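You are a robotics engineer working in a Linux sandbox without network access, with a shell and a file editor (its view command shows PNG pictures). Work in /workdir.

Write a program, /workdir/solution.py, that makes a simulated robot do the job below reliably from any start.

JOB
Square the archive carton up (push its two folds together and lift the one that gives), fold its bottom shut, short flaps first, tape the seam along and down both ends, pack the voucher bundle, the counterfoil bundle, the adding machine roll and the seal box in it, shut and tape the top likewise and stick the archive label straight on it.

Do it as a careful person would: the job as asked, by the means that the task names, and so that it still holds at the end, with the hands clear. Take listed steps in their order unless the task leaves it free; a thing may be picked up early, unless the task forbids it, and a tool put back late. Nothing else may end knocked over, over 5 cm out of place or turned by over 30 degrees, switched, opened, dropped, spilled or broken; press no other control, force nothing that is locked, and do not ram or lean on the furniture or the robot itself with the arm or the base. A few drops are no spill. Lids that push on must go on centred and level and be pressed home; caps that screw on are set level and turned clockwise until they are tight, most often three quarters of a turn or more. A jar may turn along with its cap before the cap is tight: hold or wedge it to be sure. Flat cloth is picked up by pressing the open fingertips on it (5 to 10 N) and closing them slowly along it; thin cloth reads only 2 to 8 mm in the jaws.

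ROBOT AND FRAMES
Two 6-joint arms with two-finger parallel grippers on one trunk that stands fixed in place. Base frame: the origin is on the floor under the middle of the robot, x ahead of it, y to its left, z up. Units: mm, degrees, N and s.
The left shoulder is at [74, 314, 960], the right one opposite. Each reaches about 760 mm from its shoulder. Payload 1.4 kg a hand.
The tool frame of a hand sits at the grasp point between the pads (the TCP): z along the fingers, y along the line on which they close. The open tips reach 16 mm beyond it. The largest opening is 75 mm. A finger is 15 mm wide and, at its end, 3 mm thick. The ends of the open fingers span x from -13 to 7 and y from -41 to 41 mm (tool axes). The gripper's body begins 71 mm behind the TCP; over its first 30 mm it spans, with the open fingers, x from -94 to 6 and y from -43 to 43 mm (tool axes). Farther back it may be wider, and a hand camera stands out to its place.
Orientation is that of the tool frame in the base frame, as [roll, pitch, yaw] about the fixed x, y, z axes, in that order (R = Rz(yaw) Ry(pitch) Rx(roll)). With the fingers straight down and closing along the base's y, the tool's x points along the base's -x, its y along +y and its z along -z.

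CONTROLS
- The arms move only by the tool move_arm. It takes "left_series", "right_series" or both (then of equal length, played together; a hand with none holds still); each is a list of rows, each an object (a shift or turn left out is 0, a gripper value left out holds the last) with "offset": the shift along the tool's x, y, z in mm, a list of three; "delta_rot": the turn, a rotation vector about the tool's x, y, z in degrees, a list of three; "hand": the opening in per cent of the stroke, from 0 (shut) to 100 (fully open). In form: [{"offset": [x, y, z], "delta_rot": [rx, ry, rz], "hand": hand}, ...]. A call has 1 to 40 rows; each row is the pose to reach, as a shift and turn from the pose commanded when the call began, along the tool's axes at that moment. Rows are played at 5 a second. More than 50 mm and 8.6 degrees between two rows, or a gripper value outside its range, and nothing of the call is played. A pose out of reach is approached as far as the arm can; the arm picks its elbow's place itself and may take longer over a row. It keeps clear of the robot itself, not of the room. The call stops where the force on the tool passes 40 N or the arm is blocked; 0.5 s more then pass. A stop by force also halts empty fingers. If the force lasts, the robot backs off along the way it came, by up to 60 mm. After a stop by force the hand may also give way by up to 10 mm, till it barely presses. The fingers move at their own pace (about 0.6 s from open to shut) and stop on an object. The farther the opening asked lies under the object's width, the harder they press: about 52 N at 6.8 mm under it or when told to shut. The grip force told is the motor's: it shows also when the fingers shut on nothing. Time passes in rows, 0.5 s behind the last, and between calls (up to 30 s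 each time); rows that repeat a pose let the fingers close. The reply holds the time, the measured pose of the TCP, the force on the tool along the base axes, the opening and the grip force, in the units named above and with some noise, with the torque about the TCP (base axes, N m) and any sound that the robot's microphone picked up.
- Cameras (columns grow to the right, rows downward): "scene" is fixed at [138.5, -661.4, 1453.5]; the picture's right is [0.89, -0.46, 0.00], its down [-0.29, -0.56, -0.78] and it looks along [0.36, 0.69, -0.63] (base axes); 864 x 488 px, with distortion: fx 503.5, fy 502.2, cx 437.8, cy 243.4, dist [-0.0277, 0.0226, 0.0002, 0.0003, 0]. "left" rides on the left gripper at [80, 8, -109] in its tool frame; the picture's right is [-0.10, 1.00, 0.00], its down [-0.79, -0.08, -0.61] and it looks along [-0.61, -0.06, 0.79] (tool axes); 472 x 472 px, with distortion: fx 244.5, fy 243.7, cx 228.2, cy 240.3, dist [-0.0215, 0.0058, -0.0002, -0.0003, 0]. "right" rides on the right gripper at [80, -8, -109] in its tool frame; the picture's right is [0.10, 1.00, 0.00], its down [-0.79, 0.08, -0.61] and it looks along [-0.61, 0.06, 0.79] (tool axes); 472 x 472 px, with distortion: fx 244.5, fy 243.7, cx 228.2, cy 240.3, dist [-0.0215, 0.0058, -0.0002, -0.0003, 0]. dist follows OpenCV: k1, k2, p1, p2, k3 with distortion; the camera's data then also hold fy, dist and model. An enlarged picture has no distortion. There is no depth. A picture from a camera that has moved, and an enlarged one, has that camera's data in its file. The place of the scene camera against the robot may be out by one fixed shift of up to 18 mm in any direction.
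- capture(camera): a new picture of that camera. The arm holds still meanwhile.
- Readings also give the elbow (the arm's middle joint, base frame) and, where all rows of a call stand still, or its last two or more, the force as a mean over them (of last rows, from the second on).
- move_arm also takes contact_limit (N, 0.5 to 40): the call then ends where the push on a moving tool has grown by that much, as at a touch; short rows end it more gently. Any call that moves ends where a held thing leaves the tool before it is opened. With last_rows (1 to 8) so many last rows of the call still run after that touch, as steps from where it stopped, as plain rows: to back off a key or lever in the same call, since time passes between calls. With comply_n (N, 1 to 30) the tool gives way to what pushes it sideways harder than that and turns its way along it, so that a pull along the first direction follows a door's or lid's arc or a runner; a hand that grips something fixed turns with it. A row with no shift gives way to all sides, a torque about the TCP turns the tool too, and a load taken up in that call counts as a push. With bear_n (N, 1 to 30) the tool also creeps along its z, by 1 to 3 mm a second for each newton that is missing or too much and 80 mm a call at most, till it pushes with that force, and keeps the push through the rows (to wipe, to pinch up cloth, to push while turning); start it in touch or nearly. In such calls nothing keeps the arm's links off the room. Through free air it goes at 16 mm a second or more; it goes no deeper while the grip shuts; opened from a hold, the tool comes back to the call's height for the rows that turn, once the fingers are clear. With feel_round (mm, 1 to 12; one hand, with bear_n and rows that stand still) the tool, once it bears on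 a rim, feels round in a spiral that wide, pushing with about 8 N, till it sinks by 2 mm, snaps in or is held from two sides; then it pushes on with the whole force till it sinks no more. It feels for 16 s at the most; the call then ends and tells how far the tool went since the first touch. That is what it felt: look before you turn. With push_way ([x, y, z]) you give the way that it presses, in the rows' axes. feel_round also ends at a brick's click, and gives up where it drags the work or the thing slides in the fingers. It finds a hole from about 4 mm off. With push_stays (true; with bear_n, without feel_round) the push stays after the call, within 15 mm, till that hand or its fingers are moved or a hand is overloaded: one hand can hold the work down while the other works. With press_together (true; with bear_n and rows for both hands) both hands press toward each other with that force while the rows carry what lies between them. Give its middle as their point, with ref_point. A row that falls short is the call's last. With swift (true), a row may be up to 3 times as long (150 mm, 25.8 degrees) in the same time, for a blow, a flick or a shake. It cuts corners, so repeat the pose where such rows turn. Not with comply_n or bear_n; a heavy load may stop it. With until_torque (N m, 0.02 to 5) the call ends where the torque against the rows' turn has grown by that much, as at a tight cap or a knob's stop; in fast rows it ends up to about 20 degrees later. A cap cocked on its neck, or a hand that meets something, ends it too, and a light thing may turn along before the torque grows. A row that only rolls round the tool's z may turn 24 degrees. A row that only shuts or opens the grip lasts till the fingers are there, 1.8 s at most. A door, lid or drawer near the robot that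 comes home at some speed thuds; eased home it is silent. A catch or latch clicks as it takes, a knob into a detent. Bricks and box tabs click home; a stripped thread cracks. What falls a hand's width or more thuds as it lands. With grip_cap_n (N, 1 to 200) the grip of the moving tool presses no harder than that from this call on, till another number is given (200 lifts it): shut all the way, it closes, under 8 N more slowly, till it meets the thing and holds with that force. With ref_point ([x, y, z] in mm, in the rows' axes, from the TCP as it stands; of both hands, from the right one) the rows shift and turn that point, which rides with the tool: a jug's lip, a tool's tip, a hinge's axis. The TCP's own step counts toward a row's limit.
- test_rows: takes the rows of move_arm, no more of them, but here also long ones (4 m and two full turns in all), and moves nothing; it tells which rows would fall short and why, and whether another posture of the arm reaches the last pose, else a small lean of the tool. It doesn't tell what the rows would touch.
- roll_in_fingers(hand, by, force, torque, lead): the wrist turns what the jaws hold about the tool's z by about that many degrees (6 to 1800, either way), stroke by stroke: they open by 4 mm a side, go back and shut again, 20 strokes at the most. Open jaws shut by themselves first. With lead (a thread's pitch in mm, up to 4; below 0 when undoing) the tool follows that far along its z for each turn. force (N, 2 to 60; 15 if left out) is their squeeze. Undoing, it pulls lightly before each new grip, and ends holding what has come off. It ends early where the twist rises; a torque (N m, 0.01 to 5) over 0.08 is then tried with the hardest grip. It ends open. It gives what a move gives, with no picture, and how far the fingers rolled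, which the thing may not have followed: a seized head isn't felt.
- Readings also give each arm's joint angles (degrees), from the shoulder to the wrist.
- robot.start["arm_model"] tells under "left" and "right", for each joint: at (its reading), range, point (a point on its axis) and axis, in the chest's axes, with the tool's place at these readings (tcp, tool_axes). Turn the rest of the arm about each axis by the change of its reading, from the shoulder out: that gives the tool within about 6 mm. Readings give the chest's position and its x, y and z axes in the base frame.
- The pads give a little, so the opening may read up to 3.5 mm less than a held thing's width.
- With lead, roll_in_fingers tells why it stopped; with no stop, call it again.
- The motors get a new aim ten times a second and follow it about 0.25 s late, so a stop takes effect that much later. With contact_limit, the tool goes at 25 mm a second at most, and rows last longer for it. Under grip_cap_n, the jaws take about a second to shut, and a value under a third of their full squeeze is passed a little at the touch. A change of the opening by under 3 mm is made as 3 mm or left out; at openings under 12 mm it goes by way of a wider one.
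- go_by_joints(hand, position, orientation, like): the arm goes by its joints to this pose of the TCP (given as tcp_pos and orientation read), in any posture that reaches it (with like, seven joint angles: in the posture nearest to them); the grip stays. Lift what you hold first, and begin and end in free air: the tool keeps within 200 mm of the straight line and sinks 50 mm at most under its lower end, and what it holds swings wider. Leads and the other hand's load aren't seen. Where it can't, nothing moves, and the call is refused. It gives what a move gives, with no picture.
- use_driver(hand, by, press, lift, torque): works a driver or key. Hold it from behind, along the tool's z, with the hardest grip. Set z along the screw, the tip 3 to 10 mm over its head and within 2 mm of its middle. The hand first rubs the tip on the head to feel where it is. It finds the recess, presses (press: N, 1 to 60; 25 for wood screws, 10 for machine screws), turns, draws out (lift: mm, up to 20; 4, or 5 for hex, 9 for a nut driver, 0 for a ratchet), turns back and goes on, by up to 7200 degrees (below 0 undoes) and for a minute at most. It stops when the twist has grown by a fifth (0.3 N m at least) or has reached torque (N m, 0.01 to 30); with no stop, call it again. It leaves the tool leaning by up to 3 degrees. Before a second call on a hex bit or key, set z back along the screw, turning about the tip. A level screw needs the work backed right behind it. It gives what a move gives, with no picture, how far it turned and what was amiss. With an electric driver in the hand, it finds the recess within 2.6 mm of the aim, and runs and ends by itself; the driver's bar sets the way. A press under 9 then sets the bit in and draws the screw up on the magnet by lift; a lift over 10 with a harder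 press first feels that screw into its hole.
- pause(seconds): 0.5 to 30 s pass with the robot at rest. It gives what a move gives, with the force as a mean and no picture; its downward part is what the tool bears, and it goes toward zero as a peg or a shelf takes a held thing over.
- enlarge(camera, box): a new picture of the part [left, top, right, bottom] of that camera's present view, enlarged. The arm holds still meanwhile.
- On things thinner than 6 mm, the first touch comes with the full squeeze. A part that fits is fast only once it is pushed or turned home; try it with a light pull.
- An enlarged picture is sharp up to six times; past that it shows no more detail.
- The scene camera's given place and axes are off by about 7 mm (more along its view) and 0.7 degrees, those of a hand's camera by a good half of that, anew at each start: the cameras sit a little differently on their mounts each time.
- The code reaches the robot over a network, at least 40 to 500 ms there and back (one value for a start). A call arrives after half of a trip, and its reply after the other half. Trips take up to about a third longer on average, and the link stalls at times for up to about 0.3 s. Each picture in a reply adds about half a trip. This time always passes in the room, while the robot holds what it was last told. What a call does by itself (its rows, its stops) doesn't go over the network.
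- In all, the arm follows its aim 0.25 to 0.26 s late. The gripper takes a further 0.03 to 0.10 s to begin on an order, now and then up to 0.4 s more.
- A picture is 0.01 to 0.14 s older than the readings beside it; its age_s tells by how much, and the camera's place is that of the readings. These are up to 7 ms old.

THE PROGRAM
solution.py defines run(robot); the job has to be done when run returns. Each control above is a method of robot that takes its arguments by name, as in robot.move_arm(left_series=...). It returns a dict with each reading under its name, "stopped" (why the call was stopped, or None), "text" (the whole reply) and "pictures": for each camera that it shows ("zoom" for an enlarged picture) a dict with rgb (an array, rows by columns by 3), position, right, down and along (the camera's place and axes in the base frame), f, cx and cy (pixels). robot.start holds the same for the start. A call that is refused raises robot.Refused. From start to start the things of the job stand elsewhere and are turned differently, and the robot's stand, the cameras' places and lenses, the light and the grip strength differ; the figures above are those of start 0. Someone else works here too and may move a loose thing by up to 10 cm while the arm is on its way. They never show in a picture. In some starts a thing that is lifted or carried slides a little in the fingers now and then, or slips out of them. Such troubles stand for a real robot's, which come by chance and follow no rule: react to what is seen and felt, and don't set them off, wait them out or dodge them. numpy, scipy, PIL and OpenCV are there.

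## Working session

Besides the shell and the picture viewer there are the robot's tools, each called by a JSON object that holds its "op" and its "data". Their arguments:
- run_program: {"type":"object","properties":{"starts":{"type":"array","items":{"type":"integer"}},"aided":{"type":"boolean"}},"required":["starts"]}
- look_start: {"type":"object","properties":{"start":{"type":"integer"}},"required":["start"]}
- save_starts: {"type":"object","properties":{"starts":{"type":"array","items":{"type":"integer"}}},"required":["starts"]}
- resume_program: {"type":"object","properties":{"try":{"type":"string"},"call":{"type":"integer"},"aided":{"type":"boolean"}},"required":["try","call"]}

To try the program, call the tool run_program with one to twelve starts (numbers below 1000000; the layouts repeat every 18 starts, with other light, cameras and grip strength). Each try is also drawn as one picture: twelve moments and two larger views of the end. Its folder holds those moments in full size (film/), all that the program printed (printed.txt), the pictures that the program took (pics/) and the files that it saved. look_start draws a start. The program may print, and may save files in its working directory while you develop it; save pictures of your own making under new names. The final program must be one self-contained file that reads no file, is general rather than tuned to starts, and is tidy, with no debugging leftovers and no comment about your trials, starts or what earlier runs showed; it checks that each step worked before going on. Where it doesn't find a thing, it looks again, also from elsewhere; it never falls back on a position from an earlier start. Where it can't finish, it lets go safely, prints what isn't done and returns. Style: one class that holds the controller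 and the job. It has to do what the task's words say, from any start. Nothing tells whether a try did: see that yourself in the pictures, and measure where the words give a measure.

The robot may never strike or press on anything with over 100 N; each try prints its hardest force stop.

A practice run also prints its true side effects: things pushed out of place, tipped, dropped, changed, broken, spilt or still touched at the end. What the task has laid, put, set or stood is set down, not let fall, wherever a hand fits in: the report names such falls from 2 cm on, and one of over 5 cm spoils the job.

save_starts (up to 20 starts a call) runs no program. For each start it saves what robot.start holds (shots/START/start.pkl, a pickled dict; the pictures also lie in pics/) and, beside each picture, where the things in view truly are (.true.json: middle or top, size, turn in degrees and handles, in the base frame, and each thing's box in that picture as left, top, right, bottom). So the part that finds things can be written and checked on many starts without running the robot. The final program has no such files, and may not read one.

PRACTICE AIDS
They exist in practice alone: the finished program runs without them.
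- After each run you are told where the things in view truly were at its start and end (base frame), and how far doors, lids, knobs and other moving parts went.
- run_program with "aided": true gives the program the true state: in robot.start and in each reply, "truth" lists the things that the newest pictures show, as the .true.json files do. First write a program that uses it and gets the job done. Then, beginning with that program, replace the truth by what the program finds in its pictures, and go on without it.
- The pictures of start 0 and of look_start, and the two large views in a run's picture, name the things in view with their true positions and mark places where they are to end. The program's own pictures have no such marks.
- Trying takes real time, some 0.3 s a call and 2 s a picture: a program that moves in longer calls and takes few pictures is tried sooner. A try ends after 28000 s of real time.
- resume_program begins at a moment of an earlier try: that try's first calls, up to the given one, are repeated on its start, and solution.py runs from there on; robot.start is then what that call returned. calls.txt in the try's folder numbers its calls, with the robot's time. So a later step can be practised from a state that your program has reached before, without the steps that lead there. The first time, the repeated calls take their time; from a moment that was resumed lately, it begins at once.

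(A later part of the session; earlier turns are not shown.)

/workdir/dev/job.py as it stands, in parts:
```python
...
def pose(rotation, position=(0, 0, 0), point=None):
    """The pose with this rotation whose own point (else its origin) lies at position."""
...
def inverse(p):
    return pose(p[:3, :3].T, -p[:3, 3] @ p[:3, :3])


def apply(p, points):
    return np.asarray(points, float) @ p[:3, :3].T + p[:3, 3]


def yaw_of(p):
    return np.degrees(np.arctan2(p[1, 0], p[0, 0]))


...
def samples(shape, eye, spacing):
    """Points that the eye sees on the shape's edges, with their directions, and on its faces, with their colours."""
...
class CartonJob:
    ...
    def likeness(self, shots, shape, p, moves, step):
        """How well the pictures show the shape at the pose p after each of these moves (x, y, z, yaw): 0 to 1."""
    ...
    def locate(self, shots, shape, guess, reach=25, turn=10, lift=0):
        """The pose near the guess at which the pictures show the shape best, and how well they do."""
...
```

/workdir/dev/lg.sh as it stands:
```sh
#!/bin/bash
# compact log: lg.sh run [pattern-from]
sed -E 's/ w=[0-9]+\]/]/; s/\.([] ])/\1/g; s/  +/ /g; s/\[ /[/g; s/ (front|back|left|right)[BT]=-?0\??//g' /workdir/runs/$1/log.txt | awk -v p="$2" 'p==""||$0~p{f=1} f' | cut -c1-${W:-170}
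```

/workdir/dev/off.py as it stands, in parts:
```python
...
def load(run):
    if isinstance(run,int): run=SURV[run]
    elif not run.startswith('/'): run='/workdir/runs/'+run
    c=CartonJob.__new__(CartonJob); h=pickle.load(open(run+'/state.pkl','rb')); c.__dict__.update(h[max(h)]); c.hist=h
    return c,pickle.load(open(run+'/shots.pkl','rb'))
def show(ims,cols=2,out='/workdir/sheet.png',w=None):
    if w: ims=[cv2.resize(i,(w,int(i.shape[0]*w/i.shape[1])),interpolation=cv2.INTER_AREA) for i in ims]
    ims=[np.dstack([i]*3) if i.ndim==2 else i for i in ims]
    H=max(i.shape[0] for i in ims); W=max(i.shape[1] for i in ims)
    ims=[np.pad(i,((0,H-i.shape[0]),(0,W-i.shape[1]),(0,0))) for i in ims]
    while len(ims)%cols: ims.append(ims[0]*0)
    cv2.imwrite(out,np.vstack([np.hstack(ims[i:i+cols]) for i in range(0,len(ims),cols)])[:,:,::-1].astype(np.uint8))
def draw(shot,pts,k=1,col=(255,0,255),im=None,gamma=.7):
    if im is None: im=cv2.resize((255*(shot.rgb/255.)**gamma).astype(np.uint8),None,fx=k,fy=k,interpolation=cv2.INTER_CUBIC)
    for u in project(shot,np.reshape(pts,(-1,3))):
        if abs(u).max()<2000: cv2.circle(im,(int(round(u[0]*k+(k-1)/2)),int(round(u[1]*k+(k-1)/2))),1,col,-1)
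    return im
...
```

```bash
cd /workdir; ls -la runs/093_start94; cat runs/093_start94/printed.txt; tail -5 runs/093_start94/calls.txt | cut -c1-200; cat runs/093_start94/log.txt | cut -c1-200 | tail; for r in 81 85 86 69 90 91 92 96 102; do echo "== $r"; grep -E "SLIDE|TAPE|TROUBLE|FAIL" runs/093_start$r/log.txt | sed -E 's/ w=[0-9]+//; s/  +/ /g' | cut -c1-170; done
```

```text
total 2928
drwxr-xr-x   4 agent agent    4096 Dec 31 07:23 .
drwxr-xr-x 143 agent agent    4096 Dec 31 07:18 ..
-rw-r--r--   1 agent agent     544 Jan  1  1970 calls.txt
drwxr-xr-x   2 agent agent    4096 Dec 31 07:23 film
-rw-r--r--   1 agent agent 1269201 Jan  1  1970 film.png
-rw-r--r--   1 agent agent     724 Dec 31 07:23 log.txt
drwxr-xr-x   2 agent agent    4096 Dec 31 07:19 pics
-rw-r--r--   1 agent agent       0 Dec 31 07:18 printed.txt
-rw-r--r--   1 agent agent     100 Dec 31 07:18 solution.py
-rw-r--r--   1 agent agent 1696370 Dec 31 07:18 state.pkl
26 39.2 s capture
27 39.6 s capture
28 43.8 s move_arm
29 44.0 s capture
30 44.3 s capture
[30 t=44 w=158] score 0.79 0 from guess [0. 0.]
[30 t=44 w=158] FOUND label 0 [ 459.  -256.8  840. ] -1.2 err [-4.  -6.8] -1.2 age 0
[30 t=44 w=179] score 0.52 0 from guess [1.6 0.5]
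[30 t=44 w=179] FOUND gun 0 [ 605.7 -331.8  791. ] -90.6 err [-3.3 -9.8] -0.6 age 0
[30 t=44 w=215] score 0.59 0 from guess [0.4 0. ]
[30 t=44 w=215] FOUND voucher bundle 0 [444.7 364.5 762. ] -90.9 err [ 1.7 -5.5] -0.9 age 0
[30 t=44 w=256] score 0.62 0 from guess [0.5 0. ]
[30 t=44 w=256] FOUND counterfoil bundle 0 [640.7 362.6 762. ] -90.0 err [-0.3 -7.4] 0.0 age 0
[30 t=44 w=295] score 0.64 0 from guess [0. 0.]
[30 t=44 w=295] FOUND adding machine roll 0 [544.4 408.4 762. ] 0.0 err [ 2.4 -5.6] 0.0 age 0
== 81
[128 t=230] SLIDE roller [ 1.2 -0.4 3.4] turn [-0. -1. -0.] score 0.44
[134 t=243] SLIDE roller [ -0.3 -1.5 -16.9] turn [-0. 5. 0.] score 0.36
[183 t=317] TAPE [ 88. 81.8 78.3 73. 70.8 81.7 nan 104.1]
[193 t=336] TAPE [127.8 93. 90.3 69.3 81.1 82.6 69.2 86.2]
[345 t=598] SLIDE roller [-0.8 -1.1 0. ] turn [0. 0. 0.] score 0.43
[351 t=611] SLIDE roller [-2.3 -1.1 -0. ] turn [0. 0. 0.] score 0.34
[400 t=684] TAPE [86.6 86.5 86.4 76.4 72.3 70.1 nan 95.9]
[410 t=703] TAPE [90.7 93.5 95.2 74.6 83.1 87.7 59.9 89.4]
== 85
[128 t=278] SLIDE roller [-1.2 0.7 -3.3] turn [ 0. 1. -0.] score 0.45
[134 t=293] SLIDE roller [ 0.5 0.4 -6.8] turn [0. 2. 0.] score 0.48
[185 t=387] TAPE [88.4 89.4 88.2 2.3 1.7 66.6 nan 94.1]
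[195 t=409] TAPE [86. 78.7 82.9 2.9 3. 83.6 47.4 66.5]
[215 t=449] SLIDE roller [-3.3 0.8 -6.6] turn [-0. 2. -0.] score 0.48
[221 t=464] SLIDE roller [-0.6 0. -6.7] turn [0. 2. 0.] score 0.49
[271 t=555] TAPE [90.2 89.7 89.3 86.4 86.4 73.4 nan 83. ]
[281 t=577] TAPE [84.5 81.4 83.1 88.3 87. 85. 43.8 66.7]
[433 t=886] SLIDE roller [-1.9 0.4 -0. ] turn [0. 0. 0.] score 0.46
[439 t=902] SLIDE roller [ 0.7 -0. -3.4] turn [ 0. 1. -0.] score 0.47
[488 t=993] TAPE [88.8 91.2 90.3 85.6 83.3 75.6 nan 62.8]
[498 t=1014] TAPE [81. 79.4 83.4 89.3 85. 86.7 37.6 86.2]
== 86
[128 t=240] SLIDE roller [-0.3 1.1 3.4] turn [ 0. -1. -0.] score 0.42
[134 t=253] SLIDE roller [1.1 0.8 6.8] turn [-0. -2. 0.] score 0.37
[184 t=332] TAPE [ 80.8 78.3 78.5 74.9 69.5 66.9 nan 100. ]
[194 t=351] TAPE [18.3 63.1 66.5 72.7 76.4 75.3 78.8 39.6]
[347 t=627] SLIDE roller [ 1.1 -0. 6.8] turn [-0. -2. 0.] score 0.41
[353 t=641] SLIDE roller [ 1.5 -0.4 6.8] turn [ 0. -2. -0.] score 0.37
[401 t=718] TAPE [93.4 79.4 80.8 77.1 72. 67.9 nan 92.9]
[411 t=736] TAPE [72.3 63. 65.6 70.2 73.7 77.1 76.1 58.7]
== 69
[140 t=274] SLIDE roller [-1.8 0. -6.7] turn [-0. 2. 0.] score 0.40
[146 t=288] SLIDE roller [ -0.5 -1.1 -10.1] turn [-0. 3. 0.] score 0.41
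[197 t=372] TAPE [93. 88.5 89.3 81.5 77.2 68.8 nan 85.7]
[207 t=393] TAPE [136.7 82.6 79.8 79.6 87.5 87.9 62.6 89.3]
[372 t=716] SLIDE roller [-0.7 -0.4 0. ] turn [0. 0. 0.] score 0.43
[378 t=730] SLIDE roller [-0.1 -0. -3.4] turn [-0. 1. 0.] score 0.44
[428 t=812] TAPE [91.1 93.3 86.8 84.2 78. 65.2 nan 96.7]
[438 t=832] TAPE [90.8 86.6 87.1 84.6 87.9 89.5 70.4 93.1]
== 90
[128 t=251] SLIDE roller [-1.2 0.7 -3.3] turn [-0. 1. 0.] score 0.46
[134 t=265] SLIDE roller [-0.3 0.4 -6.7] turn [0. 2. 0.] score 0.45
[185 t=347] TAPE [89. 90.8 79.4 72.3 66.3 68.4 nan 89.6]
[195 t=368] TAPE [150.6 98.7 78.4 72.4 82.1 83.1 85.6 94.8]
[350 t=682] TROUBLE RuntimeError: stopped in row 2 (right hand): the arm was blocked (hand on something outside); the commanded pose is now the measured one [('fold_long_
[394 t=757] SLIDE roller [-2. 0.8 -3.3] turn [0. 1. 0.] score 0.47
[400 t=771] SLIDE roller [-0.6 -0. -6.7] turn [0. 2. 0.] score 0.44
[449 t=850] TAPE [90.5 89.6 81.3 75.5 67.5 69.2 nan 88.2]
[459 t=871] TAPE [92.1 95.3 80.8 74.4 81.5 88.3 73.6 99. ]
== 91
[129 t=247] SLIDE roller [-0.4 2.2 6.7] turn [-0. -2. -0.] score 0.47
[135 t=261] SLIDE roller [-1.5 2.3 3.3] turn [-0. -1. 0.] score 0.43
[183 t=338] TAPE [ 88.7 85.5 79.7 81.3 69.2 64. nan 101.8]
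[193 t=356] TAPE [100.7 78.6 74.3 75.6 85. 82.7 62.6 71.5]
[348 t=632] SLIDE roller [-1.5 2.6 6.7] turn [ 0. -2. -0.] score 0.48
[354 t=646] SLIDE roller [-2.2 1.9 3.3] turn [ 0. -1. -0.] score 0.44
[403 t=724] TAPE [92.8 87.5 84.6 79.4 71.5 63.9 nan 95.6]
[413 t=743] TAPE [62.6 67.2 71.9 81.4 84.7 86.3 52.5 84.8]
== 92
[128 t=275] SLIDE roller [ 0.8 -0.8 6.8] turn [-0. -2. 0.] score 0.43
[134 t=290] SLIDE roller [ 0. -0.7 6.7] turn [ 0. -2. -0.] score 0.41
[183 t=377] TAPE [ 85.7 85.9 77.5 76.9 56.3 65.5 nan 133.7]
[193 t=399] TAPE [123.6 70.8 63.5 66.3 81. 89.3 73.3 77.6]
[346 t=714] SLIDE roller [-0.8 -0.4 10.1] turn [ 0. -3. 0.] score 0.45
[352 t=729] SLIDE roller [-0.6 -0. 13.4] turn [-0. -4. -0.] score 0.42
[411 t=835] SLIDE roller [-0.8 -1.5 10.1] turn [-0. -3. 0.] score 0.45
[417 t=850] SLIDE roller [-1.5 -0. 3.3] turn [ 0. -1. 0.] score 0.42
[476 t=955] SLIDE roller [-0.8 -0.8 10.1] turn [ 0. -3. 0.] score 0.45
[482 t=970] SLIDE roller [-1.9 -0. 10. ] turn [-0. -3. -0.] score 0.44
[530 t=1057] FAIL Traceback (most recent call last):
 self.tape(TAPED)
== 96
[128 t=269] SLIDE roller [-1.5 1.1 6.7] turn [ 0. -2. -0.] score 0.47
[134 t=284] SLIDE roller [-2.7 1.5 10. ] turn [-0. -3. -0.] score 0.48
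[183 t=372] TAPE [95.8 87.8 95.9 70.5 64.2 60. nan 97.7]
[193 t=395] TAPE [155.3 106.2 95.9 66.4 81.1 91.8 66.3 95.6]
[224 t=470] TROUBLE RuntimeError: stopped in row 4 (left hand): the held thing left the tool; the commanded pose is now the measured one [('pack_good', 1378), ('take_good
[369 t=759] SLIDE roller [ 2.3 -0.7 3.4] turn [ 0. -1. -0.] score 0.46
[375 t=775] SLIDE roller [-0.4 0.4 6.7] turn [ 0. -2. -0.] score 0.43
[423 t=859] TAPE [ 90.6 89.6 87. 78.1 69.3 61.2 nan 113.4]
[433 t=881] TAPE [ 98.8 106.2 104.6 81.4 83. 87.6 72.5 107.9]
== 102
[116 t=228] SLIDE roller [0.4 0.4 6.8] turn [-0. -2. -0.] score 0.46
[122 t=241] SLIDE roller [0.4 0. 6.8] turn [ 0. -2. -0.] score 0.50
[170 t=318] TAPE [91.2 82.7 78.1 72.4 63.1 65.4 nan 98.4]
[180 t=337] TAPE [105.9 88.2 75.3 70.8 80.9 77.8 72.4 68.2]
[334 t=619] SLIDE roller [-2.7 -0.4 -3.3] turn [0. 1. 0.] score 0.46
[340 t=632] SLIDE roller [-2.9 -0.8 -6.6] turn [ 0. 2. -0.] score 0.51
[390 t=711] TAPE [85.4 83. 80.1 74.2 65.6 64.3 nan 98. ]
[400 t=730] TAPE [91.5 95.9 74. 76.8 84.4 83.2 69.3 87.7]
```

```bash
cd /workdir; free -m; cat /sys/fs/cgroup/memory.max /sys/fs/cgroup/memory.events /sys/fs/cgroup/memory.peak 2>/dev/null; dmesg 2>/dev/null | tail -5; for r in 81 85 86 69 90 91 92 96 102 94; do echo -n "$r: "; grep -E "^\[3[01] " runs/093_start$r/log.txt | sed -E 's/^\[[0-9]+ t=[0-9]+ w=([0-9]+)\].*/\1/' | uniq | tr '\n' ' '; echo; done; for r in runs/091_start* runs/085_start*; do echo -n "$r: "; grep -E "^\[3[01] " $r/log.txt | sed -E 's/^\[[0-9]+ t=[0-9]+ w=([0-9]+)\].*/\1/' | uniq | tr '\n' ' '; echo; done
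```

```text
               total        used        free      shared  buff/cache   available
Mem:            3987         359        3645          13         212        3627
Swap:              0           0           0
81: 151 172 208 253 291 355 369 
85: 139 160 197 239 270 342 369 
86: 95 117 152 196 233 306 338 
69: 127 147 180 223 260 334 359 
90: 125 143 180 221 260 336 362 
91: 142 161 197 239 274 335 355 
92: 146 168 206 247 285 347 367 
96: 166 188 227 272 304 361 377 
102: 146 168 203 247 285 337 353 
94: 158 179 215 256 295 
runs/091_start75: 143 163 202 243 279 344 366 
runs/091_start77: 149 169 208 252 289 343 352 
runs/091_start80: 117 135 169 212 249 322 353 
runs/091_start81: 141 161 196 239 276 341 363 
runs/091_start82: 97 115 154 194 229 305 338 
runs/091_start83: 140 162 199 242 279 343 365 
runs/091_start85: 123 142 179 218 253 327 358 
runs/091_start86: 111 130 169 213 248 322 354 
runs/091_start88: 141 159 194 238 239 276 342 362 
runs/091_start89: 145 165 203 251 287 343 354 
runs/085_start54: 102 116 149 183 212 270 304 
runs/085_start55: 116 135 162 197 224 292 318 
runs/085_start56: 109 126 155 185 213 276 306 
runs/085_start58: 136 152 183 223 251 306 321 
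runs/085_start60: 135 150 179 215 247 299 318 
runs/085_start61: 128 144 172 208 238 297 317 
runs/085_start66: 137 152 182 221 257 306 322 
runs/085_start69: 125 144 173 201 229 290 311 
```

```bash
cd /workdir; W=150 bash dev/lg.sh 093_start92 'MARK tape_top' | grep -E "lay_tape|heard|FOUND|score|SLIDE|carton" | sed -E 's/ t=[0-9]+//; s/lay_tape:1[0-9]//; s/move_arm..heard://' | head -75
```

```text
[328] carton [539.0, -27.0, 797.0] -90.0 90 328 backB=90? backT=51 backW=92 frontB=90? frontT=51 leftB=89 leftT=88 leftW=87 rightB=89 rightT=89 
[329] carton [539.0, -27.0, 797.0] -90.0 90 329 backB=90? backT=51 backW=92 frontB=90? frontT=51 leftB=89 leftT=88 leftW=87 rightB=89 rightT=89 
[330] carton [511.0, 39.0, 797.0] -32.0 90 330 backB=90? backT=51 backW=92 frontB=90? frontT=51 leftB=89 leftT=88 leftW=87 rightB=89 rightT=89 r
[331] carton [511.0, 39.0, 797.0] -32.0 90 331 backB=90? backT=51 backW=92 frontB=90? frontT=51 leftB=89 leftT=88 leftW=87 rightB=89 rightT=89 r
[332] carton [511.0, 39.0, 797.0] -32.0 90 332 backB=90? backT=51 backW=92 frontB=90? frontT=51 leftB=89 leftT=88 leftW=87 rightB=89 rightT=89 r
[336] score 0.44 0 from guess [10.4 2.2]
[336] FOUND carton 0 [471.8 -28.3 797.3] 56.8 err [1.1 -2.8] -1.2 age 0
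[336] carton [511.0, 39.0, 797.0] -32.0 90 336 backB=90? backT=51 backW=92 frontB=90? frontT=51 leftB=89 leftT=88 leftW=87 rightB=89? rightT=89 
[339] score 0.53 0 from guess [8 0.2]
[339] FOUND gun 0 [585.1 -478.8 791 ] -90.2 err [-3.9 -3.8] -0.2 age 0
[346] SLIDE roller [-0.8 -0.4 10.1] turn [0 -3 0] score 0.45
[350] 27 l p[411 13 892] lag[2 -3 -2] F[0 0 3] o60
[351] 28 l p[409 14 863] lag[3 -3 -3] F[-3 2 19] o60
[352] SLIDE roller [-0.6 -0 13.4] turn [-0 -4 -0] score 0.42
[353] 32 r p[634 -140 986] lag[2 -0 -1] F[0 0 -3] o22 R [-2 -137 -45]
[354] 33 r p[629 -136 981] lag[-0 -0 4] F[-0 -0 -3] o22 R [-1 -131 -50]
[355] 34 r p[621 -130 982] lag[0 -0 3] F[3 -1 -6] o22 R [1 -120 -48]
[356] move_arm ['heard: rip']
[356] 35 r p[618 -128 983] lag[3 -2 3] F[4 -3 -4] o22 R [-1 -116 -47]
[357] move_arm ['heard: snap, rip']
[357] 37 r p[615 -125 998] lag[1 -2 1] F[6 -2 -5] o22 R [0 -116 -33]
[358] 37 r p[615 -126 1012] lag[1 -1 0] F[4 -3 -5] o22 R [0 -116 -20]
[359] move_arm ['heard: rip']
[359] 37 r p[616 -126 1024] lag[-0 -1 1] F[7 -2 -6] o22 R [1 -117 -7]
[360] 38 r p[617 -128 1029] lag[-1 1 -2] F[1 0 -6] o22 R [0 -120 -3]
[361] 39 r p[607 -123 1045] lag[-0 2 8] F[-0 -1 -6] o22 R [-4 -115 11]
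[362] 40 r p[579 -102 1054] lag[1 -1 2] F[2 -0 -4] o22 R [-1 -96 17]
[363] 41 r p[578 -103 1052] lag[1 -0 -2] F[1 0 -2] o22 R [-1 -98 15]
[364] move_arm ['heard: rip']
[364] 42 r p[578 -103 1050] lag[0 0 -1] F[1 0 2] o22 R [-1 -97 13]
[365] move_arm ['heard: rip']
[365] 44 r p[552 -86 1051] lag[0 1 -2] F[2 -1 3] o22 R [1 -69 14]
[366] move_arm ['heard: rip']
[366] 44 r p[526 -68 1052] lag[0 -0 -2] F[2 -1 3] o22 R [1 -36 14]
[367] move_arm ['heard: rip']
[367] 44 r p[502 -52 1052] lag[-1 -0 -2] F[0 -3 3] o22 R [1 -6 15]
[368] 46 l p[465 55 879] lag[1 1 -0] F[-2 -0 0] o0
[369] 47 l p[465 55 860] lag[1 0 -5] F[-4 0 4] o0
[370] 48 l p[465 57 856] lag[1 -1 -1] F[-0 0 14] o0
[371] move_arm ['heard: rip']
[371] 50 r p[473 -34 1055] lag[-6 4 -4] F[1 -2 2] o22 R [4 11 16]
[372] move_arm ['heard: rip']
[372] 50 r p[429 -5 1056] lag[-0 -0 -3] F[1 0 2] o22 R [3 53 16]
[373] move_arm ['heard: rip']
[373] 50 r p[376 29 1054] lag[1 0 -3] F[2 1 1] o22 R [1 83 16]
[374] move_arm ['heard: rip']
[374] 50 r p[327 62 1041] lag[1 -1 -4] F[0 0 1] o22 R [2 95 16]
[375] 50 r p[286 89 1016] lag[-1 0 -4] F[2 -0 1] o22 R [2 101 16]
[376] move_arm ['heard: rip']
[376] 50 r p[281 91 1015] lag[-0 1 -3] F[1 -1 1] o22 R [0 106 16]
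[377] 50 r p[277 93 1015] lag[-0 1 -3] F[1 -1 2] o22 R [-0 110 16]
[378] 51 r p[276 97 1016] lag[-1 -1 -4] F[-0 -2 -1] o22 R [3 112 17]
[379] 53 r p[260 108 996] lag[2 -4 -4] F[0 0 -3] o22 R [6 132 -4]
[380] 53 r p[256 109 993] lag[2 -2 -1] F[-0 -2 -3] o22 R [2 138 -7]
[381] move_arm ['heard: rip']
[381] 55 r p[261 106 993] lag[0 -1 -3] F[-1 0 -4] o22 R [1 129 -5]
[382] 57 r p[264 104 992] lag[-3 0 -4] F[-5 3 -5] o22 R [1 125 -5]
[383] move_arm ['heard: rip']
[383] 57 r p[260 107 972] lag[-3 1 0] F[-4 2 -2] o22 R [1 126 -23]
[384] move_arm ['heard: rip']
[384] 57 r p[252 110 952] lag[-2 2 1] F[-4 2 -4] o22 R [-3 126 -35]
[385] move_arm ['heard: snap, rip']
[385] 57 r p[252 110 944] lag[-2 2 -1] F[-4 2 -3] o22 R [-7 126 -43]
[386] move_arm ['heard: rip, snap']
[386] 58 r p[283 91 966] lag[-0 0 4] F[-2 2 -5] o22 R [-2 129 -50]
[387] 59 r p[301 79 982] lag[1 -1 -0] F[-1 1 -4] o22 R [0 134 -46]
[388] 60 r p[280 90 991] lag[-0 2 7] F[1 2 -6] o22 R [-6 157 -37]
[389] 61 r p[284 90 1100] lag[1 -1 2] F[-0 1 -6] o22 R [-0 169 68]
[390] 62 l p[464 95 920] lag[2 1 4] F[5 -0 0] o0
[401] score 0.42 1 from guess [9.3 0.9]
[401] FOUND carton 1 [466.5 -20.7 797.3] 57.8 err [-1.2 0 ] 0.8 age 0
[401] carton [509.0, 43.0, 797.0] -33.0 90 401 backB=90? backT=90 backW=92 frontB=90? frontT=90 leftB=89 leftT=89 leftW=87 manila folder cover=0
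[404] score 0.53 0 from guess [10.9 0.3]
[404] FOUND gun 0 [584.6 -489.4 791 ] -89.9 err [-4.4 -3.4] 0.1 age 0
[411] SLIDE roller [-0.8 -1.5 10.1] turn [-0 -3 0] score 0.45
```

```bash
cd /workdir; cat > /tmp/c1.py <<'E'
import sys,re; sys.path.insert(0,'/workdir/dev')
from off import *
for run in sorted(glob.glob('/workdir/runs/093_start*')):
    if run.endswith('94'): continue
    c,shots=load(run); finds=pickle.load(open(run+'/finds.pkl','rb'))
    for f in finds:
        if len(f[2])==2 and f[2][0][0] is not f[2][1][0] and abs(yaw_of(f[2][0][1])-59)<15:
            S=[s for s in shots if s.n in f[1]]
            r=[c.locate(S,sh,g,24,12) for sh,g in f[2]]
            print(run[-3:],f[0],f[4][1],'%.2f %.2f'%(r[0][1],r[1][1]),[' '.join('%.2f'%c.likeness([s],sh,p,np.zeros((1,4)),.7)[0] for s in S) for (sh,_),(p,_) in zip(f[2],r)])
            if run.endswith('92') and f[0]==401:
                ims=[]
                for (sh,_),(p,_) in zip(f[2],r):
                    ims+=[draw(s,apply(p,samples(sh,apply(inverse(p),s.pose[:3,3]),6)[0][:,:3])) for s in S]
                show(ims,3,w=560)
E
python /tmp/c1.py
```

```text
102 170 0 0.48 0.39 ['0.42 0.47 0.28', '0.33 0.37 0.29']
102 390 0 0.46 0.44 ['0.42 0.45 0.31', '0.36 0.44 0.37']
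t69 197 0 0.52 0.43 ['0.48 0.44 0.49', '0.40 0.36 0.42']
t69 428 0 0.51 0.43 ['0.50 0.41 0.46', '0.43 0.32 0.44']
t81 183 0 0.53 0.41 ['0.49 0.46 0.28', '0.43 0.30 0.26']
t81 400 0 0.52 0.42 ['0.50 0.41 0.26', '0.43 0.33 0.16']
t85 185 0 0.43 0.37 ['0.41 0.37 0.26', '0.36 0.29 0.25']
t85 271 0 0.49 0.38 ['0.49 0.40 0.26', '0.37 0.29 0.26']
t85 488 0 0.45 0.38 ['0.46 0.37 0.13', '0.34 0.36 0.12']
t86 184 0 0.48 0.39 ['0.51 0.39 0.32', '0.38 0.29 0.37']
t86 401 0 0.44 0.41 ['0.45 0.36 0.35', '0.34 0.40 0.35']
t90 185 0 0.52 0.42 ['0.49 0.47 0.42', '0.40 0.35 0.39']
t90 449 0 0.50 0.44 ['0.49 0.43 0.38', '0.43 0.39 0.33']
t91 183 0 0.52 0.40 ['0.48 0.44 0.32', '0.36 0.37 0.24']
t91 403 0 0.50 0.42 ['0.47 0.41 0.24', '0.43 0.32 0.17']
t92 183 0 0.44 0.39 ['0.36 0.43 0.40', '0.33 0.30 0.46']
t92 401 1 0.42 0.42 ['0.33 0.44 0.34', '0.31 0.43 0.41']
t92 466 1 0.42 0.42 ['0.32 0.44 0.34', '0.30 0.43 0.39']
t92 530 1 0.41 0.42 ['0.31 0.44 0.33', '0.30 0.43 0.38']
t96 183 0 0.51 0.43 ['0.50 0.40 0.50', '0.45 0.28 0.46']
t96 423 0 0.51 0.44 ['0.49 0.44 0.45', '0.41 0.38 0.41']
```

View /workdir/sheet.png

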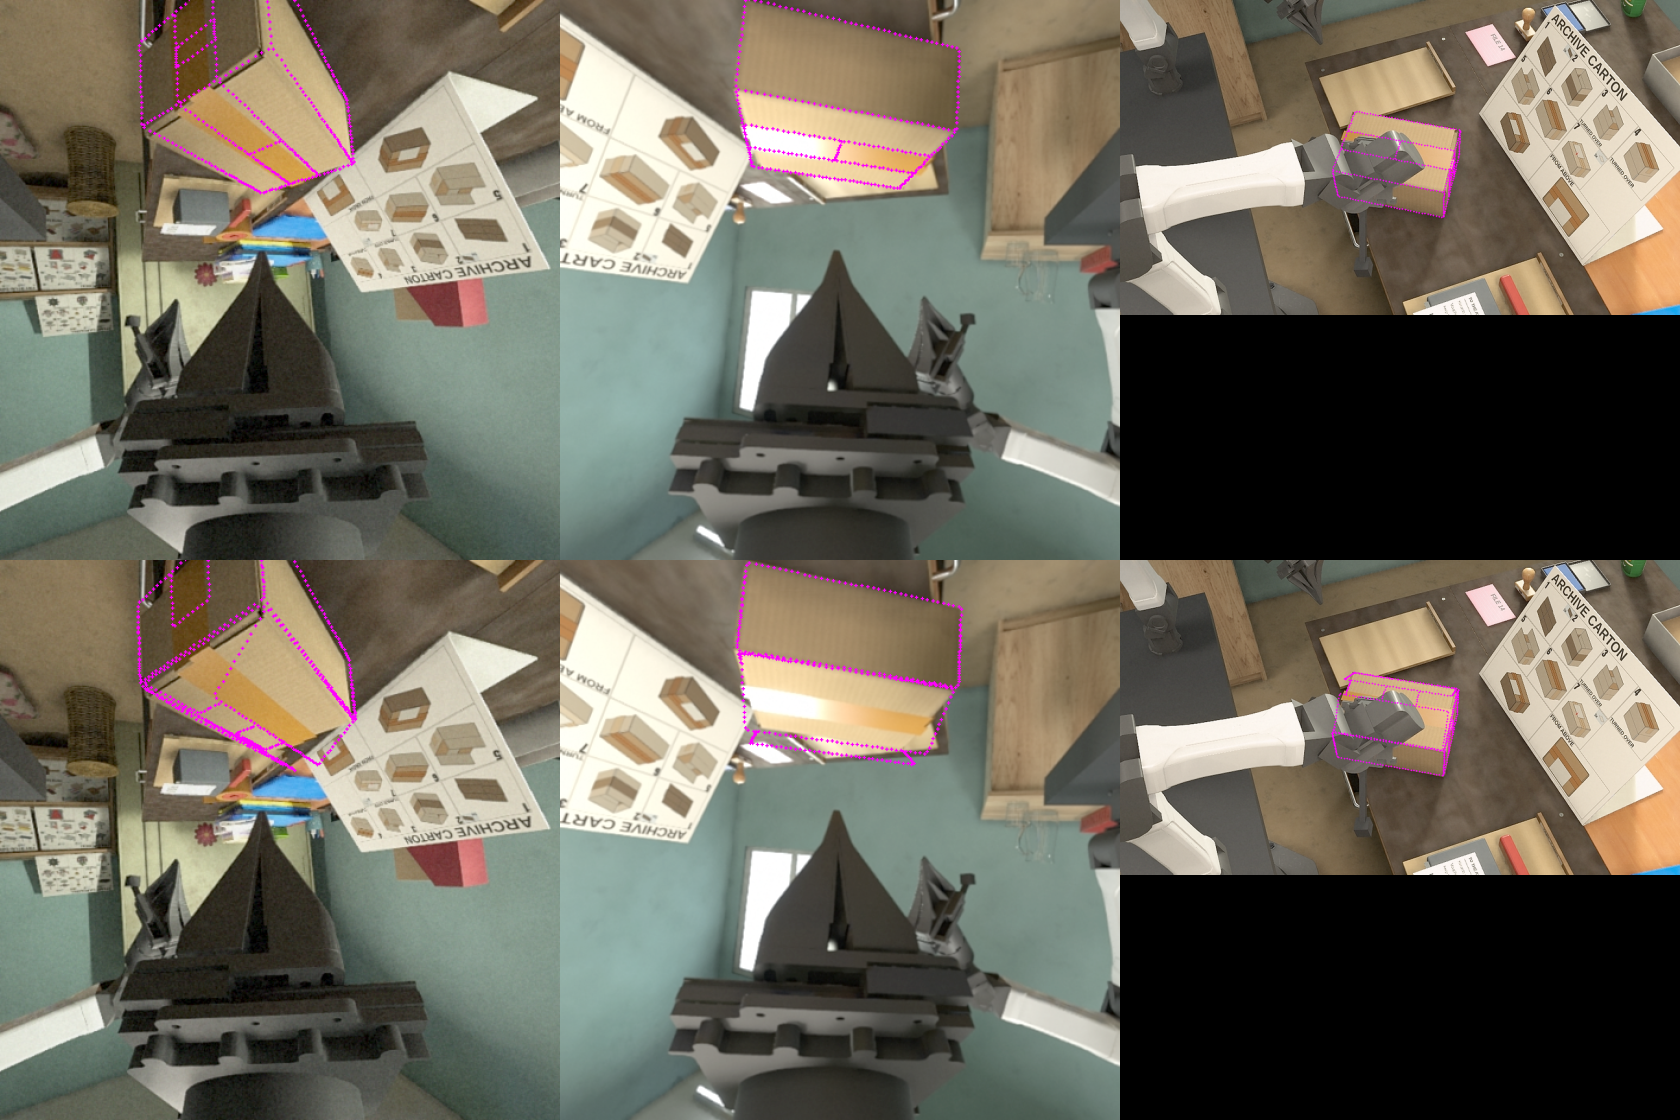

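```bash
cd /workdir; W=150 bash dev/lg.sh 093_start85 'MARK tape_bottom' | grep -E "lay_tape|heard" | sed -E 's/ t=[0-9]+//; s/lay_tape:1[0-9]//; s/move_arm..heard://' | sed -n '16,42p'; echo; W=200 bash dev/lg.sh 093_start90 'MARK fold_top' | sed -E 's/ t=[0-9]+//; s/ (back|front|left|right)[BW]=[0-9]+\??//g; s/manila.*//; s/carton \[([0-9.]+), ([-0-9.]+), [0-9.]+\]/c \1 \2/' | sed -n '1,100p'
```

```text
[144] 40 r p[557 -107 1132] lag[0 -1 -1] F[2 1 -3] o22 R [-0 -102 20]
[145] 41 r p[556 -107 1125] lag[0 -0 -0] F[4 0 -2] o22 R [0 -103 13]
[146] 42 r p[556 -107 1122] lag[-1 -0 2] F[0 -0 2] o22 R [0 -103 10]
[147] move_arm ['heard: rip']
[147] 44 r p[527 -89 1123] lag[2 -1 2] F[2 -1 2] o22 R [-1 -66 11]
[148] move_arm ['heard: rip']
[148] 44 r p[502 -75 1123] lag[0 0 2] F[2 0 2] o22 R [-2 -39 11]
[149] move_arm ['heard: rip']
[149] 44 r p[477 -58 1123] lag[-0 -1 2] F[2 -0 1] o22 R [0 -8 11]
[150] move_arm ['heard: rip']
[150] 46 l p[438 48 954] lag[1 -0 -1] F[-3 0 -1] o0
[151] 47 l p[438 48 931] lag[0 -0 -2] F[-4 -0 1] o0
[152] 48 l p[440 49 928] lag[-1 -2 1] F[-1 0 15] o0
[153] 50 r p[448 -43 1125] lag[-6 4 2] F[1 0 1] o22 R [-1 6 10]
[154] 50 r p[404 -15 1126] lag[-1 1 1] F[1 0 0] o22 R [-1 49 11]
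[155] 50 r p[349 19 1124] lag[1 -0 1] F[1 0 -1] o22 R [-2 79 11]
[156] 50 r p[299 47 1111] lag[1 2 1] F[0 0 1] o22 R [-2 91 11]
[157] move_arm ['heard: snap']
[157] 50 r p[257 75 1086] lag[-0 0 -0] F[1 -1 -1] o22 R [-0 97 12]
[158] 50 r p[251 78 1085] lag[0 1 1] F[-1 -1 2] o22 R [-1 103 11]
[159] 50 r p[247 81 1085] lag[1 0 1] F[-1 -0 -2] o22 R [-2 107 12]
[160] 51 r p[245 83 1086] lag[1 -0 0] F[-0 1 -4] o22 R [-1 109 13]
[161] 53 r p[235 91 1084] lag[-2 -1 -18] F[-0 -0 0] o22 R [9 120 13]
[162] 53 r p[229 94 1084] lag[-0 -1 -18] F[0 -1 -2] o22 R [8 126 13]
[163] move_arm ['heard: rip']
[163] 53 r p[221 99 1077] lag[2 -2 -11] F[-0 -0 -4] o22 R [7 138 4]
[164] 53 r p[216 100 1066] lag[2 -0 -0] F[0 -0 -4] o22 R [1 143 -7]

[325] MARK fold_top
[327] fold_short_flaps:1213 l p[432 94 907] lag[1 -5 1] F[-1 1 0] o0 r p[433 -160 908] lag[1 5 0] F[2 -2 1] o0
[327] c 504.0 -31.0 -91.0 90 327 leftT=1 
[328] fold:1207 l p[431 72 906] lag[2 -2 -0] F[-1 4 2] o0 r p[434 -137 906] lag[-1 1 -1] F[-1 -5 1] o0
[328] c 504.0 -31.0 -91.0 90 328 leftT=23 
[329] fold:1207 l p[431 50 890] lag[2 -1 4] F[-1 5 2] o0 r p[433 -113 889] lag[1 -1 4] F[1 -3 2] o0
[329] c 504.0 -31.0 -91.0 90 329 leftT=49 
[330] fold:1207 l p[431 39 870] lag[1 -5 5] F[-1 4 3] o0 r p[433 -103 869] lag[1 4 4] F[0 -2 5] o0
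[330] c 504.0 -31.0 -91.0 90 330 leftT=76 
[331] fold:1207 l p[432 34 848] lag[0 -7 8] F[2 1 3] o0 r p[432 -98 845] lag[2 6 8] F[0 0 3] o0
[331] c 504.0 -31.0 -91.0 90 331 leftT=103 
[332] fold:1207 r p[434 -98 824] lag[-0 2 1] F[-0 1 1] o0
[332] c 504.0 -31.0 -91.0 90 332 leftT=102 
[333] fold:1207 r p[434 -109 809] lag[-0 2 1] F[-2 1 2] o0
[333] c 504.0 -31.0 -91.0 90 333 leftT=103 
[334] fold:1207 r p[432 -124 800] lag[1 3 1] F[-0 2 0] o0
[334] c 504.0 -31.0 -91.0 90 334 leftT=103 
[335] fold_short_flaps:1217 r p[433 -157 938] lag[0 -0 3] F[-2 -0 -0] o0
[335] c 504.0 -31.0 -91.0 90 335 leftT=103 
[336] fold_short:1271 l p[440 32 847] lag[-8 -6 8] F[-3 0 3] o0
[336] c 504.0 -31.0 -91.0 90 336 leftT=103 
[338] plough:1235 r p[531 -39 914] lag[-2 -1 -6] F[1 0 0] o0
[338] c 504.0 -31.0 -91.0 90 338 leftT=103 
[339] plough:1238 r p[515 -39 913] lag[-5 -1 -7] F[4 -1 7] o0
[339] c 504.0 -31.0 -91.0 90 339 frontT=12 leftT=103 
[340] plough:1238 r p[498 -39 908] lag[-10 -1 -11] F[1 -2 7] o0
[340] c 504.0 -31.0 -91.0 90 340 frontT=25 leftT=103 
[341] plough:1238 r p[471 -39 888] lag[-0 -1 -7] F[2 -1 7] o0
[341] c 504.0 -31.0 -91.0 90 341 frontT=51 leftT=103 
[342] fold_short:1273 l p[432 56 921] lag[1 1 4] F[2 0 1] o0
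[342] c 504.0 -31.0 -91.0 90 342 frontT=54 leftT=88 
[344] plough:1235 l p[331 -38 921] lag[3 2 -8] F[-2 2 3] o0
[344] c 504.0 -31.0 -91.0 90 344 frontT=57 leftT=88 
[345] plough:1238 l p[344 -38 920] lag[10 1 -9] F[-7 3 6] o0
[345] c 504.0 -31.0 -91.0 90 345 backT=8 frontT=58 leftT=88 
[346] plough:1238 l p[375 -38 906] lag[-1 1 -5] F[-5 0 5] o0
[346] c 504.0 -31.0 -91.0 90 346 backT=33 frontT=59 leftT=88 
[347] plough:1238 l p[395 -38 887] lag[-3 2 -1] F[-2 -1 3] o0
[347] c 504.0 -31.0 -91.0 90 347 backT=54 frontT=59 leftT=88 
[348] plough:1238 l p[399 -37 881] lag[3 8 -10] F[-5 0 8] o0 r p[470 -49 873] lag[-8 3 -5] F[1 0 5] o0
[348] c 504.0 -31.0 -91.0 90 348 backT=60 frontT=62 leftT=89 
[349] plough:1238 l p[403 -35 868] lag[6 10 -6] F[-3 -2 7] o0 r p[468 -51 869] lag[-12 -0 -9] F[2 1 6] o0
[349] c 504.0 -31.0 -91.0 90 349 backT=75 frontT=66 leftT=89 
[350] STOP move_arm stopped in row 2 (right hand): the arm was blocked (hand on something outside); the commanded pose is now the measured one
[350] l p [404.8 -37.7 875.6] lag [0 0 0] 0.0 F [-0.6 -1.4 3.2] op 0.0
[350] r p [473.7 -49.1 876.2] lag [0 0 0] 0.0 F [0.2 0.6 1.4] op 0.0
[350] plough:1238 l p[405 -38 876] lag[0 0 0] F[-1 -1 3] o0 r p[474 -49 876] lag[0 0 0] F[0 1 1] o0
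[350] c 505.0 -31.0 -90.0 90 350 backT=69 frontT=64 leftT=89 
[350] TROUBLE RuntimeError: stopped in row 2 (right hand): the arm was blocked (hand on something outside); the commanded pose is now the measured one [('fold_long_flaps', 1245), ('plough', 1238
[351] let_go:1010 l p[405 -38 875] lag[-0 -0 0] F[-1 -1 3] o0
[351] c 505.0 -31.0 -90.0 90 351 backT=70 frontT=64 leftT=89 
[352] let_go:1014 l p[396 -10 932] lag[0 -3 20] F[-0 0 -2] o0
[352] c 505.0 -31.0 -90.0 90 352 backT=62 frontT=64 leftT=89 
[353] let_go:1010 r p[473 -48 876] lag[-0 -1 -0] F[-3 -3 6] o0
[353] c 505.0 -31.0 -90.0 90 353 backT=62 frontT=64 leftT=89 
[354] let_go:1014 r p[446 -75 935] lag[4 4 14] F[1 0 -1] o0
[354] c 505.0 -32.0 -90.0 90 354 backT=44 frontT=37 leftT=88 
[360] score 0.43 0 from guess [2.7 0.2]
[360] FOUND carton 0 [437.8 -35.2 797.3] 0.2 err [8.8 -3.3] 0.2 age 0
[360] c 505.0 -32.0 -90.0 90 360 backT=44 frontT=37 leftT=88 
[362] plough:1235 l p[334 -39 914] lag[1 0 -1] F[-2 0 0] o0 r p[532 -43 912] lag[-1 1 -4] F[1 1 1] o0
[362] c 505.0 -32.0 -90.0 90 362 backT=44 frontT=37 leftT=88 
[363] plough:1238 l p[367 -30 892] lag[-11 -9 19] F[-2 1 0] o0 r p[487 -48 871] lag[24 6 34] F[3 -1 2] o0
[363] c 499.0 -35.0 -92.0 90 363 backT=44 frontT=50 leftT=88 
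[364] plough:1238 l p[384 -31 886] lag[-8 -8 16] F[-5 2 2] o0 r p[478 -48 873] lag[13 6 23] F[4 -0 1] o0
[364] c 498.0 -36.0 -92.0 90 364 backT=54 frontT=55 leftT=88 
[365] plough:1238 l p[400 -34 879] lag[-6 -5 7] F[-1 -0 3] o0 r p[472 -48 872] lag[1 6 10] F[4 -0 3] o0
[365] c 498.0 -36.0 -92.0 90 365 backT=69 frontT=59 leftT=88 
[366] plough:1238 l p[402 -33 873] lag[2 1 -1] F[-3 -1 5] o0 r p[470 -49 870] lag[-6 1 -2] F[2 0 4] o0
[366] c 498.0 -36.0 -92.0 90 366 backT=74 frontT=63 leftT=89 
[367] plough:1238 l p[403 -31 861] lag[8 4 1] F[-2 -1 6] o0 r p[465 -52 864] lag[-7 -1 -5] F[3 1 5] o0
[367] c 498.0 -36.0 -92.0 90 367 backT=85 frontT=74 leftT=89 
[368] plough:1238 l p[405 -31 857] lag[12 7 -3] F[-3 -0 8] o0 r p[464 -56 860] lag[-10 -1 -8] F[2 2 6] o0
[368] c 498.0 -36.0 -92.0 90 368 backT=90 frontT=79 leftT=89 
[370] fold_long_flaps:1247 l p[379 21 935] lag[0 1 4] F[2 -1 -2] o0 r p[488 -104 933] lag[-0 2 1] F[1 0 -1] o0
[370] c 498.0 -36.0 -92.0 90 370 backT=51 frontT=45 leftT=88 
[374] score 0.45 0 from guess [6.8 2.7]
[374] FOUND carton 0 [431 -36 797.3] -2.4 err [8.9 -2.7] -0.4 age 0
[374] c 498.0 -36.0 -92.0 90 374 backT=51 frontT=45 leftT=88 
[374] MARK tape_top
[376] twist:1172 l p[531 50 826] lag[-2 -2 2] F[5 -2 -0] o0 r p[330 -120 830] lag[2 1 -2] F[-2 0 2] o0
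[376] c 498.0 -36.0 -92.0 90 376 backT=51 frontT=44 leftT=88 
[377] twist:1173 l p[530 51 825] lag[-1 -3 3] F[1 0 -1] o0 r p[330 -120 830] lag[2 1 -2] F[-2 -1 2] o0
[377] c 498.0 -36.0 -92.0 90 377 backT=51 frontT=44 leftT=88 
[378] twist:1174 l p[418 98 833] lag[-9 -3 -5] F[2 1 1] o0 r p[467 -158 827] lag[4 4 2] F[-3 -2 1] o0
[378] c 474.0 38.0 -31.0 90 378 backT=51 frontT=44 leftT=88 
[379] twist:1176 l p[418 98 832] lag[-9 -3 -4] F[2 1 0] o0 r p[467 -158 827] lag[4 4 2] F[-2 -1 1] o0
[379] c 474.0 38.0 -31.0 90 379 backT=51 frontT=44 leftT=88 
[380] twist:1177 l p[421 121 895] lag[2 -1 3] F[-1 -1 -1] o0 r p[456 -179 896] lag[0 -1 3] F[2 1 -1] o0
[380] c 474.0 38.0 -31.0 90 380 backT=51 frontT=44 leftT=88 
[384] score 0.43 0 from guess [9.2 0.2]
[384] FOUND carton 0 [449.1 -29.3 797.3] 59.2 err [14.3 -2.2] 0.2 age 0
[384] c 474.0 38.0 -31.0 90 384 backT=51 frontT=44 leftT=88 
[387] score 0.49 0 from guess [1.1 0.2]
[387] FOUND gun 0 [562.7 -443 791 ] -89.7 err [12.7 -4 ] 0.3 age 0
[389] grasp:1293 r p[544 -390 843] lag[-1 -1 -3] F[-4 -1 0] o42
[390] grasp:1296 r p[543 -392 828] lag[0 1 -1] F[2 -1 0] o42
[391] grasp:1296 r p[542 -390 794] lag[1 -1 1] F[2 -1 1] o42
[392] grasp:1296 r p[543 -392 795] lag[0 1 0] F[-0 0 0] o42
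[394] SLIDE roller [-2 0.8 -3.3] turn [0 1 0] score 0.47
```

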